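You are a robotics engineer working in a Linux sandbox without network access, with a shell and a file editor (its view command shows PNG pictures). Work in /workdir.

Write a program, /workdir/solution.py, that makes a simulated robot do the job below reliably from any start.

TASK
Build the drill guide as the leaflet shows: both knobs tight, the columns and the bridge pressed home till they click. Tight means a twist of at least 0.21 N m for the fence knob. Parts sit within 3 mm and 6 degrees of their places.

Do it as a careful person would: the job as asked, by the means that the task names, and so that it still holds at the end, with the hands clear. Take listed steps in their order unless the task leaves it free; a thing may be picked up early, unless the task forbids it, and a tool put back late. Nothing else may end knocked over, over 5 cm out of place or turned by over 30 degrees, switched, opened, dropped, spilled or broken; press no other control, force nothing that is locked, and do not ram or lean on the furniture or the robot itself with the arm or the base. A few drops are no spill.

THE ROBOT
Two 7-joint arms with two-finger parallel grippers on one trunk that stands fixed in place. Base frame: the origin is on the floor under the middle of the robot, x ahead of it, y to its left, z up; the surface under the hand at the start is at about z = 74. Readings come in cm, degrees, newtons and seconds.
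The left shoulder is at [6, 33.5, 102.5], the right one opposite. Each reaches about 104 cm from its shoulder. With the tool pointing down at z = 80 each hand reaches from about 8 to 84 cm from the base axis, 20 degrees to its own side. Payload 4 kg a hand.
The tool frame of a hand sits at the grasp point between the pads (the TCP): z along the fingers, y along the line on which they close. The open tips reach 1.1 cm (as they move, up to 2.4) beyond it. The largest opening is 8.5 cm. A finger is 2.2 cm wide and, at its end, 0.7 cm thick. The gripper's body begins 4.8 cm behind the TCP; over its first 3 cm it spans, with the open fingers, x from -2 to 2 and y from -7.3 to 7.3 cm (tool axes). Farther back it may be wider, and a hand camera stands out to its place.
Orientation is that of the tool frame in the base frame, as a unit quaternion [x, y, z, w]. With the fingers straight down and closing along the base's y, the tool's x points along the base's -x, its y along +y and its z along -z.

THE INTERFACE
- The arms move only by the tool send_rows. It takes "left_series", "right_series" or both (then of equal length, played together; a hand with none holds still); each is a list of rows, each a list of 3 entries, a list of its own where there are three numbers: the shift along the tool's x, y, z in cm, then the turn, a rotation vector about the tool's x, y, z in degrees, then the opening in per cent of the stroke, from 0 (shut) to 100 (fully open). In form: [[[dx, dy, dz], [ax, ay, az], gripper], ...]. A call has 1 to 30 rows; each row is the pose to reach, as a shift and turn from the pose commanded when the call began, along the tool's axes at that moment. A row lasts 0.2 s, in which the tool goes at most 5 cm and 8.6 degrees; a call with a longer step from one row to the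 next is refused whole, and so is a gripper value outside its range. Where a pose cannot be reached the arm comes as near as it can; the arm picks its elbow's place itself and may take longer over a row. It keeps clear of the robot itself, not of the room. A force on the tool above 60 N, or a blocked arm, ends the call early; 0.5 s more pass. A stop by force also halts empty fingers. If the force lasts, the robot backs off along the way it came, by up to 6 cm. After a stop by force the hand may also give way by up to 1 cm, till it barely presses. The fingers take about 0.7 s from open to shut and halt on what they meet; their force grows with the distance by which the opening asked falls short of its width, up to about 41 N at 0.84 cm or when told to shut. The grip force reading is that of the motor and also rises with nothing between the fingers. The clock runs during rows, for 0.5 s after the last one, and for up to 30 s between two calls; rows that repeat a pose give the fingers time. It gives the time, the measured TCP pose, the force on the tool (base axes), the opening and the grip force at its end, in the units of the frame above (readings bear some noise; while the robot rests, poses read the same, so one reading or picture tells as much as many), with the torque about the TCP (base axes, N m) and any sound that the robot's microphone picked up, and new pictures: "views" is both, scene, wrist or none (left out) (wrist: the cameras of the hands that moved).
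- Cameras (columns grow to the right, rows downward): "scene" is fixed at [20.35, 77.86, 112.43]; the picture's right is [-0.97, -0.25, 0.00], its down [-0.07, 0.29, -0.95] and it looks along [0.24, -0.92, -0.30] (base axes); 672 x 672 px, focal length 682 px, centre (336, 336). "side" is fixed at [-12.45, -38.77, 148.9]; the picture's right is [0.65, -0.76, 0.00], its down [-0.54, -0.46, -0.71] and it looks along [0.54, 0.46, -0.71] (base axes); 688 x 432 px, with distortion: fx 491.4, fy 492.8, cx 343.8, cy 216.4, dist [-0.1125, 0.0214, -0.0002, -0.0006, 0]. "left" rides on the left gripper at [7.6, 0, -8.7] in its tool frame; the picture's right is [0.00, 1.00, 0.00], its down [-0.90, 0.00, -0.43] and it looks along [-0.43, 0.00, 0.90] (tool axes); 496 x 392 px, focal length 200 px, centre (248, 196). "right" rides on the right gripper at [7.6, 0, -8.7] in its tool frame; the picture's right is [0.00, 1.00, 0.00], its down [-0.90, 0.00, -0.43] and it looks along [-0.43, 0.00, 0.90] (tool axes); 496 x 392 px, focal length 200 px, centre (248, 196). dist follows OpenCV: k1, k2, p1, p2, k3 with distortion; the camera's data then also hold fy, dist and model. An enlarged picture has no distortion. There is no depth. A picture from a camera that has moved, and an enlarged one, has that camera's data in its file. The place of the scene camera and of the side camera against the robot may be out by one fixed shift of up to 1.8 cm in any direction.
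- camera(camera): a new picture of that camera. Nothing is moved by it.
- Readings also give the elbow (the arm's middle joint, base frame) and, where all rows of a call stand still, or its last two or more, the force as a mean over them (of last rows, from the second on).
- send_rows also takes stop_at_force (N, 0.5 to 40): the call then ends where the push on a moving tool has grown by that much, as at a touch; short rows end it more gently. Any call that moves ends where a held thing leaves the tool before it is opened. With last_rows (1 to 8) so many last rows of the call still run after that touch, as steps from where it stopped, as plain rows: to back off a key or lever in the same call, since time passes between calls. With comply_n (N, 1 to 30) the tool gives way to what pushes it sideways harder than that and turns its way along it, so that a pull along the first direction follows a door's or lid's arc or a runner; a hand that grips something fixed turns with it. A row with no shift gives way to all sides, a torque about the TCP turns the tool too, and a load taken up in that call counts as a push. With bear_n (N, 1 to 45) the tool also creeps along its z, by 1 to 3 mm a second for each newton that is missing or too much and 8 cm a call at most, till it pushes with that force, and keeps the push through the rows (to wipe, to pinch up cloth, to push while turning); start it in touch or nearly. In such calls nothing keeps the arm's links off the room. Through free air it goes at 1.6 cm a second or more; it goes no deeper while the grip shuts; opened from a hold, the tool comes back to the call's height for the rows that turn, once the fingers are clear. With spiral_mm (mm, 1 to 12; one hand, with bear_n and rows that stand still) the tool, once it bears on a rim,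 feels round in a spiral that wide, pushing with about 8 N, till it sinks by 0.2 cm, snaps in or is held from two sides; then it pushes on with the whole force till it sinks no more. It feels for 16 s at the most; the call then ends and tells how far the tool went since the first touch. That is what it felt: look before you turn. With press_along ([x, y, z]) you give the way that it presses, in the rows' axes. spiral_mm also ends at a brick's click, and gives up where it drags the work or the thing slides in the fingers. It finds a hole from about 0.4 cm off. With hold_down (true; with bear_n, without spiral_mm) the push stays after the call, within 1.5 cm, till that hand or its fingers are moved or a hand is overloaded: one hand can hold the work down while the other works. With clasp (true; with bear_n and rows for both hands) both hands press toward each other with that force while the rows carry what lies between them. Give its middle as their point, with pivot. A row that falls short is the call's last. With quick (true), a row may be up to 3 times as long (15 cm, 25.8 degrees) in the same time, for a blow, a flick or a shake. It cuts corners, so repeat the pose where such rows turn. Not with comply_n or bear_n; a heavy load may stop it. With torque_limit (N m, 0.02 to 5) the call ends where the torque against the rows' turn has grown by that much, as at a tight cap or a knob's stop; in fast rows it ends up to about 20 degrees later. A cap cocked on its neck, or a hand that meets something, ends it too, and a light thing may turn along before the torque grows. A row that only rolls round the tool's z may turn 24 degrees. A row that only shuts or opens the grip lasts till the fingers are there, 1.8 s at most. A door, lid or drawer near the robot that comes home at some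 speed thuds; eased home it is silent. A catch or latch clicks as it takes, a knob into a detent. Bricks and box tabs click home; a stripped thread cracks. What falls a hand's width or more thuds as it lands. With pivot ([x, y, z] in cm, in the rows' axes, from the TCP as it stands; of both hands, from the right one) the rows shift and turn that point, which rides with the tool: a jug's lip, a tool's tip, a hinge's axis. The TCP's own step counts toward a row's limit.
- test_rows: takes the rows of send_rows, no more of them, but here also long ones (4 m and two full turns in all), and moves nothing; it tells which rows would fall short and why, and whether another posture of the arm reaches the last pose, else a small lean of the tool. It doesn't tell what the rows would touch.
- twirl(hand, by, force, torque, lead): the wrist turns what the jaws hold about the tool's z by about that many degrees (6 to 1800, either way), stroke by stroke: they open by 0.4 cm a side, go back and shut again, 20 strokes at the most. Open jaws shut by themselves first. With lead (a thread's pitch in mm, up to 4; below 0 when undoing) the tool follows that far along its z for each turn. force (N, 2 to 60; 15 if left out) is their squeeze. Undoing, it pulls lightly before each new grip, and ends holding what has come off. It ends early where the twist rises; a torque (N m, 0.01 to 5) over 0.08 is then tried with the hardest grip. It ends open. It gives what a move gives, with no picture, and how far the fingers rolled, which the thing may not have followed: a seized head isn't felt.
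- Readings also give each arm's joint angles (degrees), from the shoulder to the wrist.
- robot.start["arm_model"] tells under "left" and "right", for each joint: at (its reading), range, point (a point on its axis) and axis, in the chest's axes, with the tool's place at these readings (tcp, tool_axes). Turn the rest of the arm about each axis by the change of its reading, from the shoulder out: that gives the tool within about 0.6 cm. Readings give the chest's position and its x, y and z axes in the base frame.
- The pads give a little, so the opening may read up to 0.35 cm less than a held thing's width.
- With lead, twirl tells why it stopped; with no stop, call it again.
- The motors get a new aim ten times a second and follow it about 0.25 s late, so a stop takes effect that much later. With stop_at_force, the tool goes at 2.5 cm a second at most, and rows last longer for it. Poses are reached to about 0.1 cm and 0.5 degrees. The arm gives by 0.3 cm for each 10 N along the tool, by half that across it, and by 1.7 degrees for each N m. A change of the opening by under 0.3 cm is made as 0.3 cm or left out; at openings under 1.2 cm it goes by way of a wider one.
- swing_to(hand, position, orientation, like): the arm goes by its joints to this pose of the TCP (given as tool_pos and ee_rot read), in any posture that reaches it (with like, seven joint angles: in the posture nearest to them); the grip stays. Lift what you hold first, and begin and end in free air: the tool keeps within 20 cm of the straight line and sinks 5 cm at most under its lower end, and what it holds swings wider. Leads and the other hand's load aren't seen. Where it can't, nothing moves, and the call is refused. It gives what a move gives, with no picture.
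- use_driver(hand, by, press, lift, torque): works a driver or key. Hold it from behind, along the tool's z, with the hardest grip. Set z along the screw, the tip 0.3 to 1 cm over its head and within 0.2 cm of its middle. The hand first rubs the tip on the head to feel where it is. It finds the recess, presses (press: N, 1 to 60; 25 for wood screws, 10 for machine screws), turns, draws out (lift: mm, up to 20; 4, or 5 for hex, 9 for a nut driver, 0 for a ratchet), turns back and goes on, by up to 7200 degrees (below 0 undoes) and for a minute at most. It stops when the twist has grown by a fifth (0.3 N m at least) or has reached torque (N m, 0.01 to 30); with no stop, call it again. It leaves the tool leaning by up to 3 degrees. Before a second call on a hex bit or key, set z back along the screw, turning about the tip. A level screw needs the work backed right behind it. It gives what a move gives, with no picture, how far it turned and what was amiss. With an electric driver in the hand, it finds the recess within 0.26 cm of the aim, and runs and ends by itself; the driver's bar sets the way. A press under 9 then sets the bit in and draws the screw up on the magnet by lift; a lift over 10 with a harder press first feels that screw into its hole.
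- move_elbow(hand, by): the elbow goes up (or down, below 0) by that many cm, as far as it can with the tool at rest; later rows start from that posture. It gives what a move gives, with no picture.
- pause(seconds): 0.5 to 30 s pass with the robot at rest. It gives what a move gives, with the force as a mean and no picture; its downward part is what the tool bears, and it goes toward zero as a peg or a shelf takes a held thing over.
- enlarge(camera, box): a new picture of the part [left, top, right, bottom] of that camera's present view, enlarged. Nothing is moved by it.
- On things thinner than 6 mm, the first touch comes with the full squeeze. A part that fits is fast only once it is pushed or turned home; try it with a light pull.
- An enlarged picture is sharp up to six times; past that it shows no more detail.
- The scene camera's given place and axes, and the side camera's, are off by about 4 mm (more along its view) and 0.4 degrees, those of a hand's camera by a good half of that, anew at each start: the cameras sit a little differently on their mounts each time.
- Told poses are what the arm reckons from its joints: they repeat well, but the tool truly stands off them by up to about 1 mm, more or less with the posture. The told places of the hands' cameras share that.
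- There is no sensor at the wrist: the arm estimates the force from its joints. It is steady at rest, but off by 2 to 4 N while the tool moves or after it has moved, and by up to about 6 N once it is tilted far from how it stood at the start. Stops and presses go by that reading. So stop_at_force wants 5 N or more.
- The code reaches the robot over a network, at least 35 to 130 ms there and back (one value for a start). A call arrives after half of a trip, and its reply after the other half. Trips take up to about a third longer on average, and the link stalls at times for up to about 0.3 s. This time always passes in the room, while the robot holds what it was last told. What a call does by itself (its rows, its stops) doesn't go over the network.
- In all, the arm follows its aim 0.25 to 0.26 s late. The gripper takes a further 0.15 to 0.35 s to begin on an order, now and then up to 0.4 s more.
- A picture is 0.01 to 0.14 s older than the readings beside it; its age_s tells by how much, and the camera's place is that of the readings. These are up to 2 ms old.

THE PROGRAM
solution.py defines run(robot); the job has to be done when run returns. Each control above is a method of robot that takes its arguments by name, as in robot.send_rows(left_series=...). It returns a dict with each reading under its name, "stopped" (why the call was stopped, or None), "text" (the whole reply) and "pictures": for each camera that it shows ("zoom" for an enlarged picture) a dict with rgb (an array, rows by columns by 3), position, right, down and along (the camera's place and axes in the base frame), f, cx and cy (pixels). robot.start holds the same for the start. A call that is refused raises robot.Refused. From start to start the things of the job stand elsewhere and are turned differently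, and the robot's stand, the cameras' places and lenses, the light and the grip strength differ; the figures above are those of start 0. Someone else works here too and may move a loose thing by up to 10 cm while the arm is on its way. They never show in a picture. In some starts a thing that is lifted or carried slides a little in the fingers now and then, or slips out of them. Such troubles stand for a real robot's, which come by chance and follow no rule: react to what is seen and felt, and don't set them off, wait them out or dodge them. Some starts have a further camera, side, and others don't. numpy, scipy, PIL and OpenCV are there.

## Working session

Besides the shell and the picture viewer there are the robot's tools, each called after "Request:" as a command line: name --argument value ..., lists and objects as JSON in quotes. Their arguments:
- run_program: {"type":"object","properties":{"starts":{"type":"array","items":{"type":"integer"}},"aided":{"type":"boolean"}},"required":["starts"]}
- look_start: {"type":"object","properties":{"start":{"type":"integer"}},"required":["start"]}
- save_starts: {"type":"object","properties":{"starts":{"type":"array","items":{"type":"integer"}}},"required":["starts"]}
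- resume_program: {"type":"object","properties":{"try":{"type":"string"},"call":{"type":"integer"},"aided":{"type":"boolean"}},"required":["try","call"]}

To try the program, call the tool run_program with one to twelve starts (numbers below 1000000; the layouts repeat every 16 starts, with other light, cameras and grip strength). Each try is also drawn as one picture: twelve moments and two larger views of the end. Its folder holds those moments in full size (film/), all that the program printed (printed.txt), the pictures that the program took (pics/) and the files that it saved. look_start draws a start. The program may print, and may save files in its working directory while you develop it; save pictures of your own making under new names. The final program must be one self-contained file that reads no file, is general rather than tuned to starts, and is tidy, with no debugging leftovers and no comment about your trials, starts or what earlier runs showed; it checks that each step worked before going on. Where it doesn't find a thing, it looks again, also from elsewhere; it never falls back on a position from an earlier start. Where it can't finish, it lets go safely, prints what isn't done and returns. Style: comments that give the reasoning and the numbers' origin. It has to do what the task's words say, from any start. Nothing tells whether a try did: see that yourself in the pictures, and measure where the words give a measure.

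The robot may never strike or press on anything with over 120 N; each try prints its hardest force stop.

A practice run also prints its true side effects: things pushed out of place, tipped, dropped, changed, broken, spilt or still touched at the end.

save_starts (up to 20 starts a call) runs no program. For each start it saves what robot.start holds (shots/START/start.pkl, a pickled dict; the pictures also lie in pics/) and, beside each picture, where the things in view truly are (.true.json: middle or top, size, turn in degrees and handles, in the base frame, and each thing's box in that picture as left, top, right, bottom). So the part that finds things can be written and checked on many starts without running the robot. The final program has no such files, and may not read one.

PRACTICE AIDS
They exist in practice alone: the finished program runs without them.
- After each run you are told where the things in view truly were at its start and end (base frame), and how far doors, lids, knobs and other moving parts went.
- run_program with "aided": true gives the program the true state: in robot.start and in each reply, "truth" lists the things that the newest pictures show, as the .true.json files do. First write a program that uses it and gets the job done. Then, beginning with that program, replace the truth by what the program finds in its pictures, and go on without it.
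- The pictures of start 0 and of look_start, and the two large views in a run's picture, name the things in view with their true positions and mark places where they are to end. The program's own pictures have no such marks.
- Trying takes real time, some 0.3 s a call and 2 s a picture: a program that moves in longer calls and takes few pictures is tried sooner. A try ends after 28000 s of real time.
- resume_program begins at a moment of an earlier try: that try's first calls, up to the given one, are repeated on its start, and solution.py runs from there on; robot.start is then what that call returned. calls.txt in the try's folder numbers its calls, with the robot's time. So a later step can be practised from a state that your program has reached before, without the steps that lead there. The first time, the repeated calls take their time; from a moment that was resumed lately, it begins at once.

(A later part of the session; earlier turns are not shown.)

View /tmp/a.png

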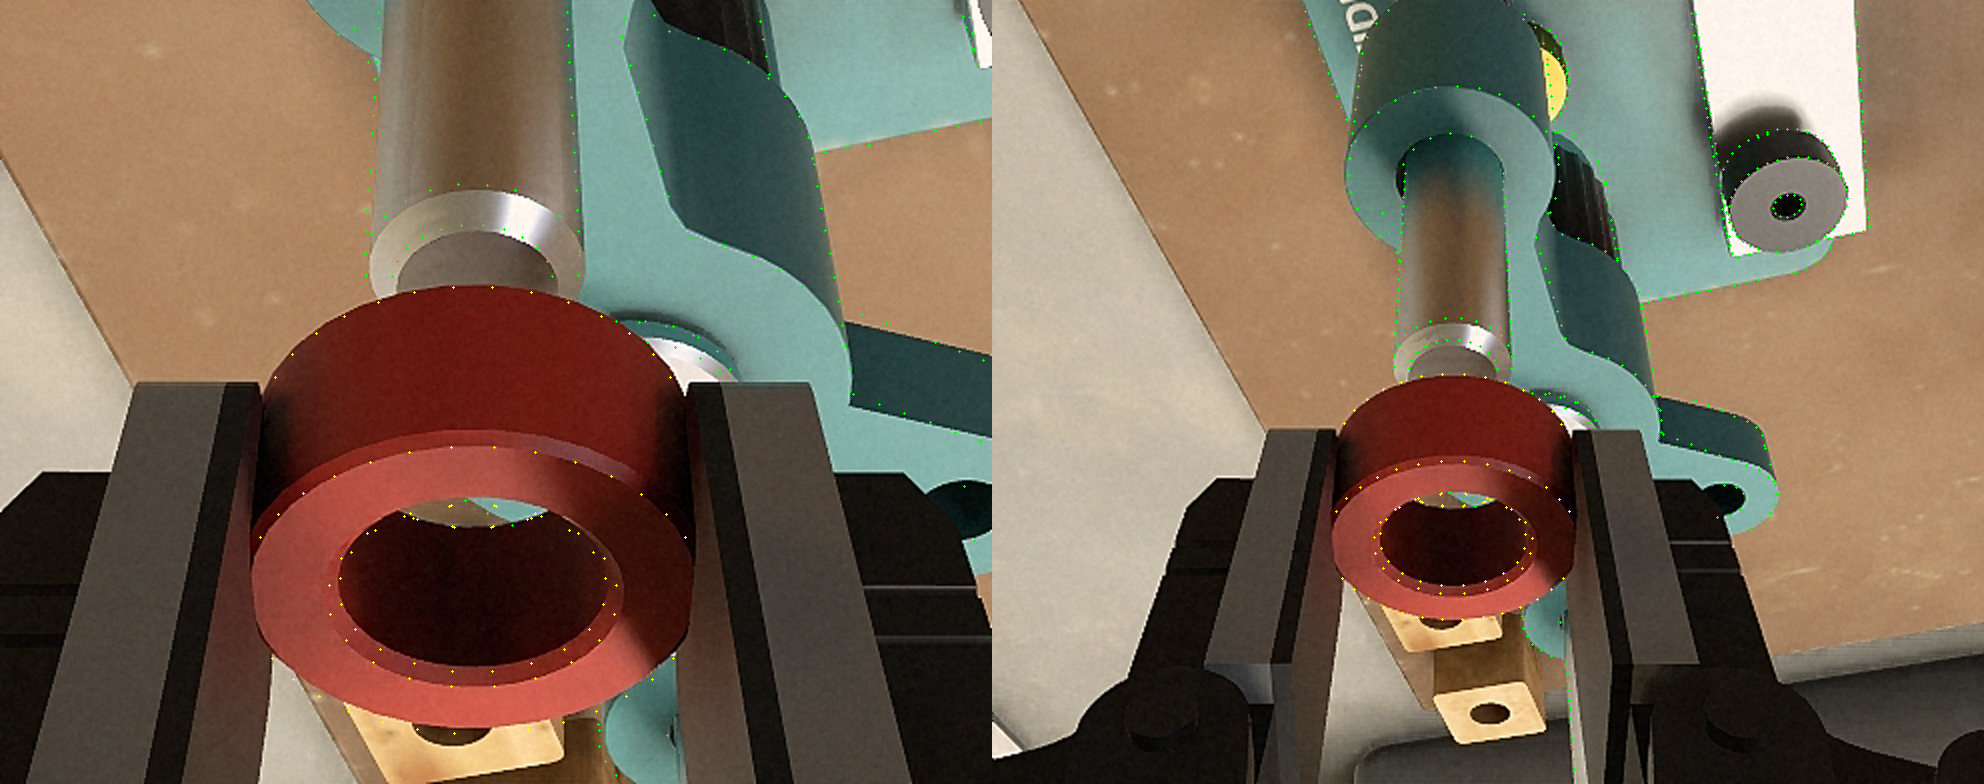

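```bash
cd /workdir/dev; sed -n 1,20p a_geom.py; grep -nE "^def |^class |    def " a_geom.py; grep -n -A14 "def distance" a_geom.py | tail -18; cat d_find.py
```

```text
import collections
import functools
import itertools

import cv2
import numpy as np
from scipy import ndimage
from scipy.spatial.transform import Rotation

UP = np.array([0.0, 0.0, 1.0])


# ---------------------------------------------------------------------------
# Poses (4 x 4 matrices; cm and degrees throughout)
# ---------------------------------------------------------------------------

def norm(v):
    return np.linalg.norm(v, axis=-1)


17:def norm(v):
21:def unit(v):
26:def rot(vector):
30:def rotvec(R):
34:def rot_z(angle):
38:def rot_between(a, b):
47:def angle_about(a, b, axis):
51:def wrap(angle):
55:def pose(p=(0, 0, 0), R=np.eye(3)):
62:def inv(T):
66:def apply(T, points):
74:def shifted(T, shift):
80:def near(a, b, cm, degrees):
84:def tilt_of(T):
88:def yaw_of(T):
96:class Prism:
99:    def __init__(self, x, y, half_x, half_y, z0, z1, radius=0.0, turn=0.0, chamfer=0.0, paint=True):
106:    def across(self, points):
112:    def along(self, points):
115:    def outline(self, step):
136:def disc(diameter, z0, z1, x=0.0, y=0.0, **more):
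140:def box(x0, x1, y0, y1, z0, z1, radius=0.0, **more):
144:def bar(a, b, width, z0, z1):
151:class Shape:
154:    def __init__(self, solids, bores=(), step=0.25):
163:    def pieces(self):
169:    def distance(self, points, hollow=True):
182:    def corners(self):
192:    def creases(self):
214:    def flanks(self, eye):
229:    def hides(self, points, eye, margin, first):
242:    def edges(self, eye):
256:    def skin(self):
169:    def distance(self, points, hollow=True):
170-        """Signed distance of points from the surface."""
171-        nearest = np.full(points.shape[:-1], np.inf)
172-        for s in self.solids:
173-            a, b = s.across(points), s.along(points)
174-            d = np.hypot(np.maximum(a, 0), np.maximum(b, 0)) + np.minimum(np.maximum(a, b), 0)
175-            nearest = np.minimum(nearest, np.maximum(d, (a + b + s.chamfer) * 0.707) if s.chamfer else d)
176-        for s in self.bores if hollow else ():
177-            a, b = s.across(points), s.along(points)
178-            mouth = np.clip(s.chamfer + b, 0, s.chamfer)
179-            nearest = np.maximum(nearest, -np.maximum(a - mouth, b - 0.1))
180-        return nearest
181-
182-    def corners(self):
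183-        """For each prism, points whose hull it is."""


# ---------------------------------------------------------------------------
# Maps of the bench, and finding things on it
# ---------------------------------------------------------------------------

class Grid:
    """Square cells over a piece of the bench; maps on it are indexed [y, x]."""

    def __init__(self, low, high, step):
        self.low, self.step = np.array(low[:2], float), step
        self.size = tuple(int(n) + 1 for n in (np.array(high[:2]) - self.low) / step)

    def points(self):
        x, y = np.meshgrid(*(self.low[k] + self.step * np.arange(self.size[k]) for k in (0, 1)))
        return np.stack([x, y, 0 * x], -1)

    def cells(self, points):
        """Indices into a flattened map."""
        x, y = (np.clip((points[..., k] - self.low[k]) / self.step + 0.5, 0, self.size[k] - 1).astype(np.int32)
                for k in (0, 1))
        return y * self.size[0] + x

    def heights(self, bodies, floor):
        """The floor raised to the top of the bodies; each prism counts as flat-topped and solid below."""
        out = np.broadcast_to(floor, self.size[::-1]).astype(np.float32)
        for shape, T in bodies:
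            for corners in shape.corners():
                points = apply(T, corners)
                outline = cv2.convexHull(np.rint(16 * (points[:, :2] - self.low) / self.step).astype(np.int32))
                mask = cv2.fillConvexPoly(np.zeros(out.shape, np.uint8), outline, 1, shift=4) > 0
                out[mask] = np.maximum(out[mask], points[:, 2].max())
        return out


def disc_kernel(radius):
    return cv2.getStructuringElement(cv2.MORPH_ELLIPSE, (2 * int(round(radius)) + 1,) * 2)


def ramp(value, zero, one):
    return np.clip((value - zero) / (one - zero), 0, 1)


def colour_map(view, colour):
    key = colour, tuple(view.lens.gains)
    if key not in view.colours:
        view.colours[key] = classify(view, colour).astype(np.float32)
    return view.colours[key]


def classify(view, colour):
    """How much each pixel looks like a colour, 0 to 1.

    The bounds lie between what the parts read and what their backgrounds (board, grey table, wood) read.
    """
    light, red, blue = view.hues()
    if colour == "bright":
        return ramp(light, -0.5, 1.0)
    if colour == "ridge":  # a line lighter than both its sides
        return ramp(light - cv2.morphologyEx(light, cv2.MORPH_OPEN, disc_kernel(view.f / 40)), 0.05, 0.3)
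    if colour == "teal":
        return ramp(red, -0.24, -0.36) * ramp(blue, 0.43, 0.33)
    if colour == "blue":
        return ramp(blue, 0.33, 0.43)
    if colour == "red":
        return ramp(red + 0.6 * np.minimum(blue, 0), 0.17, 0.35)
    if colour == "brass":
        return ramp(-blue - 1.2 * np.maximum(red, 0), 0.15, 0.45)
    if colour == "board":
        return ramp(np.hypot(red, blue), 0.17, 0.1) * ramp(abs(light + 0.2), 0.8, 0.5)
    # Grey lies at red -0.135, blue 0.2.
    grey = ramp(0.2 * blue - 0.135 * red, 0.015, 0.04) * ramp(red, -0.36, -0.26) * ramp(blue, 0.46, 0.36)
    if colour == "black":  # the camera's lamp turns black tops grey
        return np.maximum(ramp(light, -0.8, -1.2), grey * ramp(light, 0.28, 0.0))
    if colour == "white":
        return grey * ramp(light, 0.1, 0.45)
    rough = cv2.GaussianBlur(abs(light - cv2.GaussianBlur(light, (0, 0), 2)), (0, 0), 3)
    if colour == "coil":
        return cv2.GaussianBlur(grey, (0, 0), 2) * ramp(rough, 0.03, 0.1)
    return ramp(rough, 0.005, 0.04)  # steel mirrors its surroundings and shows only as streaks


def overlay(views, colour, grid, levels, known=()):
    """How much the views agree that each cell on each level has the colour. Known bodies are left out."""
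    total = np.zeros((len(levels),) + grid.size[::-1] + (2,), np.float32)
    cells = (grid.points()[..., :2] - grid.low) / grid.step
    for view in views:
        free = np.float32(1) - cv2.dilate(view.covered(view.screens + list(known)), disc_kernel(2))
        blur = 0.3 * grid.step * view.f / max(view.eye[2] - levels[0], 5)
        layers = cv2.GaussianBlur(np.dstack([colour_map(view, colour) * free, free]), (0, 0), max(blur, 0.5))
        K = np.array([[view.f, 0, view.middle[0]], [0, view.f, view.middle[1]], [0, 0, 1]]) @ inv(view.frame)[:3]
        for i, z in enumerate(levels):
            H = K @ [[grid.step, 0, grid.low[0]], [0, grid.step, grid.low[1]], [0, 0, z], [0, 0, 1]]
            ahead = cells @ H[2, :2] + H[2, 2] > 1
            seen = cv2.warpPerspective(layers, H, grid.size, flags=cv2.INTER_LINEAR | cv2.WARP_INVERSE_MAP)
            total[i] += seen * ahead[..., None]
    return total[..., 0] / (total[..., 1] + 0.2)


def patches(mask, grid, least):
    """The points (x, y) of each connected patch of a map that covers `least` square cm, largest first."""
    labels, _ = ndimage.label(mask)
    sizes = np.bincount(labels[mask], minlength=1) * grid.step ** 2
    return [grid.points()[labels == k][:, :2].astype(np.float32) for k in np.argsort(-sizes) if sizes[k] > least]


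def rectangle(points, z):
    """The pose and half sizes of the least rectangle round points, turned by under 45 degrees."""
    centre, size, turn = cv2.minAreaRect(points)
    quarters = round(turn / 90)
    return pose([*centre, z], rot_z(turn - 90 * quarters)), np.roll(size, quarters) / 2


def best_match(image, grid, points, signs, spots, yaws):
    """The level pose, of those at the spots, in which the points cover most of a map; and how much."""
    merits = np.array([image.ravel()[grid.cells(spots[:, None] + points @ rot_z(yaw).T)] @ signs for yaw in yaws])
    turn, spot = np.unravel_index(merits.argmax(), merits.shape)
    return pose(spots[spot], rot_z(yaws[turn])), merits.max() / len(points)


def attitudes(kind):
    """The turns in which a part may lie, so close together that its ends are at most 0.5 cm from one of them."""
    step = min(30.0, np.degrees(1.0 / kind.radius))
    rests = list(kind.rests)
    if kind.round and kind.radius < 2.5:  # short round parts also lean on the board's edge
        rests += [rot([0, tilt, 0]) for tilt in ((40, 65) if kind.reversible else (35, 65, 115, 145))]
    turns = []
    for R in rests:
        span = 360 * (np.hypot(R[0, 2], R[1, 2]) if kind.round else 1)
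        turns += [rot_z(yaw) @ R for yaw in np.linspace(0, 360, int(span / step) + 1, endpoint=False)]
    return turns


def spread(points, count):
    return points[np.random.default_rng(0).permutation(len(points))[:count]]


def likeness(kind, T, views, others):
    """How well the part's colour fills its outline and ends there, 0 to 1."""
    points, normals, painted = kind.shape.skin()
    painted = painted & (normals @ T[2, :3] > kind.least_upward)
    points, normals = apply(T, points[painted]), normals[painted] @ T[:3, :3].T
    fill, spill = [], [0.0]
    for view in views:
        facing = spread(points[(unit(view.eye - points) * normals).sum(1) > 0.3], 80)
        facing = facing[view.shows(facing, others)]
        if len(facing) > 5:
            colour, outline = colour_map(view, kind.colour), view.covered([(kind.shape, T)])
            apart = cv2.distanceTransform(1 - outline, cv2.DIST_L2, 3) / view.scale(facing[0])
            beside = (apart > 0.15) & (apart < 0.6) & (view.covered(view.in_front(points, others)) == 0)
            fill += list(sample(colour, view.project(facing)[None])[0])
            spill += list(spread(colour[beside], len(facing)))
    return np.mean(fill) * (1 - np.mean(spill)) ** 2 if fill else 0.0


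def refit(kind, T, views, others, shift=0.5, rise=0.3, turn=14.0):
    """Fits a part from a guess, and scores it from 0 to 1 by both edges and colour."""
    turn = min(turn, np.degrees(1.2 * shift / kind.radius))
    slack = (shift, shift, rise, turn, turn, turn)
    T, _ = settle(kind.shape, T, views, slack, others)
    return scored(kind, T, views, others, slack)


def scored(kind, T, views, others, slack):
    T, borne = fit_pose(kind.shape, T, views, slack, others)
    return Part(kind, T, borne * np.sqrt(likeness(kind, T, views, others) if kind is not COLUMN else 0.6))


class Part:
    def __init__(self, kind, T, score=1.0):
        self.kind, self.T, self.score = kind, T, score

    @property
    def body(self):
        return self.kind.shape, self.T

    @property
    def middle(self):
        return apply(self.T, self.kind.middle)

    def overlaps(self, other):
        mine = spread(apply(self.T, self.kind.shape.skin()[0]), 200)
        return (other.kind.shape.distance(apply(inv(other.T), mine), False) < 0.05).mean() > 0.15


class Bench:
    """Where everything is: the base with what is built on it, the loose parts, and what stands round them."""

    def __init__(self, table):
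        self.grid = Grid((12, -70), (95, 70), 0.15)
        self.table = table
        self.floor = np.full(self.grid.size[::-1], table + BOARD_THICK, np.float32)  # table and board
        self.clutter = np.zeros_like(self.floor)  # heights of the things that are no part of the job
        self.base = self.board = None
        self.fixed, self.loose = [], []
        self.built = []  # (kind, pose in the base's frame)

    def bodies(self, without=()):
        guide = [] if self.base is None else [(BASE, np.eye(4))] + self.built
        return (self.fixed + [(kind.shape, self.base @ seat) for kind, seat in guide]
                + [part.body for part in self.loose if part not in without])

    def heights(self, without=()):
        return self.grid.heights(self.bodies(without), np.maximum(self.floor, self.clutter))

    def guesses(self, kind, views, grid, others):
        """Poses in which the part, lying on the bench, would fill a patch of its colour. Best first."""
        floor, rise = self.floor.min(), 0.6
        levels = floor + rise * np.arange(int((kind.height + 5) / rise))
        alike = [k.shape for k in [BASE] + sum(FAMILIES, []) if k.colour == kind.colour]
        volume = overlay(views, kind.colour, grid, levels, [body for body in others if body[0] in alike])

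        def coloured(points):
            level = np.clip((points[..., 2] - floor) / rise + 0.5, 0, len(volume) - 1).astype(np.int32)
            return volume.ravel()[level * volume[0].size + grid.cells(points)].mean(-1)

        skin, normals, painted = kind.shape.skin()
        hint = cv2.dilate(volume.max(0), disc_kernel(min(kind.radius / 2, 2) / grid.step))
        every = 1 if kind.radius < 3 else 2
        spots = grid.points()[::every, ::every][hint[::every, ::every] > 0.4]
        tall = self.grid.heights([body for body in others if body[0] is TUB], self.clutter)
        spots = spots[tall.ravel()[self.grid.cells(spots)] < floor + 3]
        if not len(spots):
            return []
        grounds, turns = (self.floor, self.grid.heights(others, self.floor)), np.array(attitudes(kind))
        merits, heights = np.zeros((2, len(turns), 2, len(spots)), np.float32)
        for R, merit, height in zip(turns, merits, heights):
            points, facing = (skin - kind.middle) @ R.T, normals @ R[2]
            inner = spread(points[painted & (facing > kind.least_upward)], 24)
            under = spread(points[facing < -0.3], 30)
            # Just outside the outline the colour should be gone; this tells a part from a wide patch.
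            outer = points + 0.8 * unit((normals @ R.T) * [1, 1, 0])
            clear = kind.shape.distance(outer @ R + kind.middle, False) > 0.6
            outer = spread(outer[painted & (abs(facing) < 0.8) & clear], 24)
            # It lies on the bare floor (or in its holder), or else on top of something low.
            cells = self.grid.cells(spots[:, None] + under)
            height[:] = [(ground.ravel()[cells] - under[:, 2]).max(1) for ground in grounds]
            height[:] = np.maximum(height, floor - points[:, 2].min())
            for k, used in enumerate([slice(None), abs(height[1] - height[0] - 1.4) < 1.1]):
                at = (spots + np.outer(height[k], UP))[used, None]
                merit[k, used] = coloured(at + inner) - coloured(at + outer) - 0.1 * k
        # At each of the best places: for every way of lying the best turn, and the best that faces the other way.
        poses, best = [], merits.max((0, 1))
        tilts, heading = np.round(tilt_of(turns) / 5), turns[:, :2, 2 if kind.round else 0]
        for _ in range(1 + 3 * kind.count):
            if best.max() < max(0.1, 0.35 * merits.max()):
                break
            here = np.flatnonzero(norm(spots - spots[best.argmax()]) < 1 + 0.6 * min(kind.radius, 2.5))
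            place, least = merits[..., here], 0.5 * best.max()
            for tilt in np.unique(tilts):
                left = tilts == tilt
                while left.any() and place[left].max() > least:
                    turn, k, spot = np.unravel_index((place * left[:, None, None]).argmax(), place.shape)
                    at = spots[here[spot]] + heights[turn, k, here[spot]] * UP
                    poses.append(pose(at - turns[turn] @ kind.middle, turns[turn]))
                    left &= heading @ heading[turn] < -0.01
            best[norm(spots - spots[best.argmax()]) < min(kind.radius, 2.5) + 0.6] = 0
        return poses

    def search(self, kind, views, grid, without=(), more=()):
        """The places on the grid where the views might show such a part, best first."""
        others = self.bodies(without)
        starts = list(more) + (self.guesses(kind, views, grid, others) if kind is not COLUMN or not more else [])
        places = []
        for part in sorted((refit(kind, T, views, others) for T in starts), key=lambda p: -p.score):
            if not any(part.overlaps(other) for other in places):
                places.append(part)
        places[:1 + kind.count] = [self.polished(part, views, others) for part in places[:1 + kind.count]]
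        return sorted(places, key=lambda p: -p.score)

    def polished(self, part, views, others):
        """The best of a fit, the same laid flat on the floor, and their twins that have nearly the same outline."""
        kind, best = part.kind, part
        for twin in kind.twins:
            tries = [refit(kind, part.T @ twin, views, others, 0.25, 0.25, 8.0)]
            tries.append(scored(kind, part.T @ twin, views, others, (0.2, 0.2, 0.2, 3, 3, 3)))
            T = part.T @ twin
            if min(tilt_of(T), 180 - tilt_of(T)) < 30:
                T = nudged(T, np.append([0, 0, 0], rotvec(rot_between(T[:3, 2], np.sign(T[2, 2]) * UP))), part.middle)
                points = apply(T, kind.shape.skin()[0])
                gap = (points[:, 2] - self.floor.ravel()[self.grid.cells(points)]).min()
                tries.append(scored(kind, shifted(T, -gap * UP), views, others, (0.3, 0.3, 0.05, 0.5, 0.5, 3)))
                tries[-1].score *= 1.15  # most things lie flat
            best = max([best] + tries, key=lambda p: p.score)
        return best

    def find_base(self, views):
        """Seeks the base all over the bench. Tells how well the best place fits."""
        before, self.base = self.base, None
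        found = self.search(BASE, views, Grid((25, -35), (75, 35), 0.3))
        if not found:
            self.base = before
            return 0.0
        self.base = pose(np.append(found[0].T[:2, 3], self.floor.max()), rot_z(yaw_of(found[0].T)))
        return found[0].score

    def find_board(self, views):
        grid = Grid(self.base[:2, 3] - [35, 45], self.base[:2, 3] + [35, 45], 0.3)
        brown = (overlay(views, "board", grid, [self.base[2, 3]])[0] > 0.45).astype(np.uint8)
        brown = cv2.morphologyEx(brown, cv2.MORPH_OPEN, disc_kernel(4))  # drops the table's wooden edge
        for points in patches(brown > 0, grid, 700)[:1]:
            T = rectangle(points, self.base[2, 3])[0] @ pose([-BOARD.solids[0].centre[0], 0, 0])
            slack = (1.5, 1.5, 0.01, 0.01, 0.01, 2.0)
            whole = Shape(BOARD.solids + FIXTURES.solids, step=0.4)
            self.board, borne = fit_pose(whole, settle(whole, T, views, slack)[0], views, slack)
            self.table = self.board[2, 3] - BOARD_THICK
            self.floor = self.grid.heights([(BOARD, self.board)], self.table)
            self.fixed = [(FIXTURES, self.board)]
            return borne
        return 0.0

    def find_clutter(self, views):
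        """The leaflet behind the board, and the laundry and its tub at the sides."""
        grid = Grid(self.board[:2, 3] - [25, 62], self.board[:2, 3] + [50, 62], 0.25)
        # The leaflet's foot is a straight step from grey to white on the table; from there it leans back.
        strip = np.array([(x, y, 0) for x in (-2, -1, -0.3, 0.5, 1.2, 2) for y in range(-15, 16)])
        spots = apply(self.board, [(x, 0, 0) for x in np.arange(16.5, 40, 0.25)])
        foot, _ = best_match(overlay(views, "bright", grid, [self.table])[0], grid, strip, np.sign(strip[:, 0]),
                                spots, np.arange(-20, 21, 1.0))
        behind = apply(inv(foot), self.grid.points())[..., 0]
        self.clutter = np.where(behind > 0, self.table + np.minimum(LEAFLET_SLOPE * behind + 0.3, LEAFLET_HEIGHT), 0)
        # Shirts lie piled with things on top, or heaped in a tub whose rim is a sharp outline at its height.
        rims = overlay(views, "ridge", grid, [self.table + TUB.solids[0].z1])[0]
        wall, outward = TUB.solids[0].outline(1.0)
        rim, signs = np.vstack([wall + k * outward for k in (0.1, 1.15, -0.95)]), np.repeat([2, -1, -1], len(wall))
        heaps = []
        for points in patches(overlay(views, "blue", grid, [self.table + 3.5])[0] > 0.6, grid, 60):
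            T, half = rectangle(points, self.table)
            spots = Grid(T[:2, 3] - 6, T[:2, 3] + 6, 0.3).points().reshape(-1, 3) + self.table * UP
            tub, _ = best_match(rims, grid, rim, signs, spots, np.arange(-9, 10, 1.5))
            slack = (0.6, 0.6, 0.01, 0.01, 0.01, 1.5)
            tub, borne = fit_pose(TUB_WITH_LIP, settle(TUB_WITH_LIP, tub, views, slack)[0], views, slack)
            if borne > 0.3:
                self.fixed.append((TUB, tub))
                heaps.append((TUB_HEAP, tub))
            else:
                heaps.append((Shape([Prism(0, 0, *(half - inset), 0, top) for inset, top in PILE_STEPS]), T))
        self.clutter = self.grid.heights(heaps, self.clutter)

    def find_parts(self, kinds, views, rejected=()):
        """Adds the parts of these kinds that are missing from the list; look-alikes are sought together."""
        grid = Grid(self.board[:2, 3] - [24, 38], self.board[:2, 3] + [33, 42], 0.3)
        found = []
        for kind in kinds:
            racked = [self.board @ pose(at) for at in COLUMN_RACK if kind is COLUMN]
            found += self.search(kind, views, grid, more=racked) if self.missing(kind) else []
        for part in sorted(found, key=lambda p: -p.score):
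            taken = self.loose + [p for p in rejected if p.kind is part.kind]
            if self.missing(part.kind) and part.score > 0.12 and not any(part.overlaps(p) for p in taken):
                self.loose.append(part)

    def missing(self, kind):
        return kind.count - sum(p.kind is kind for p in self.loose) - sum(k is kind for k, _ in self.built)
```

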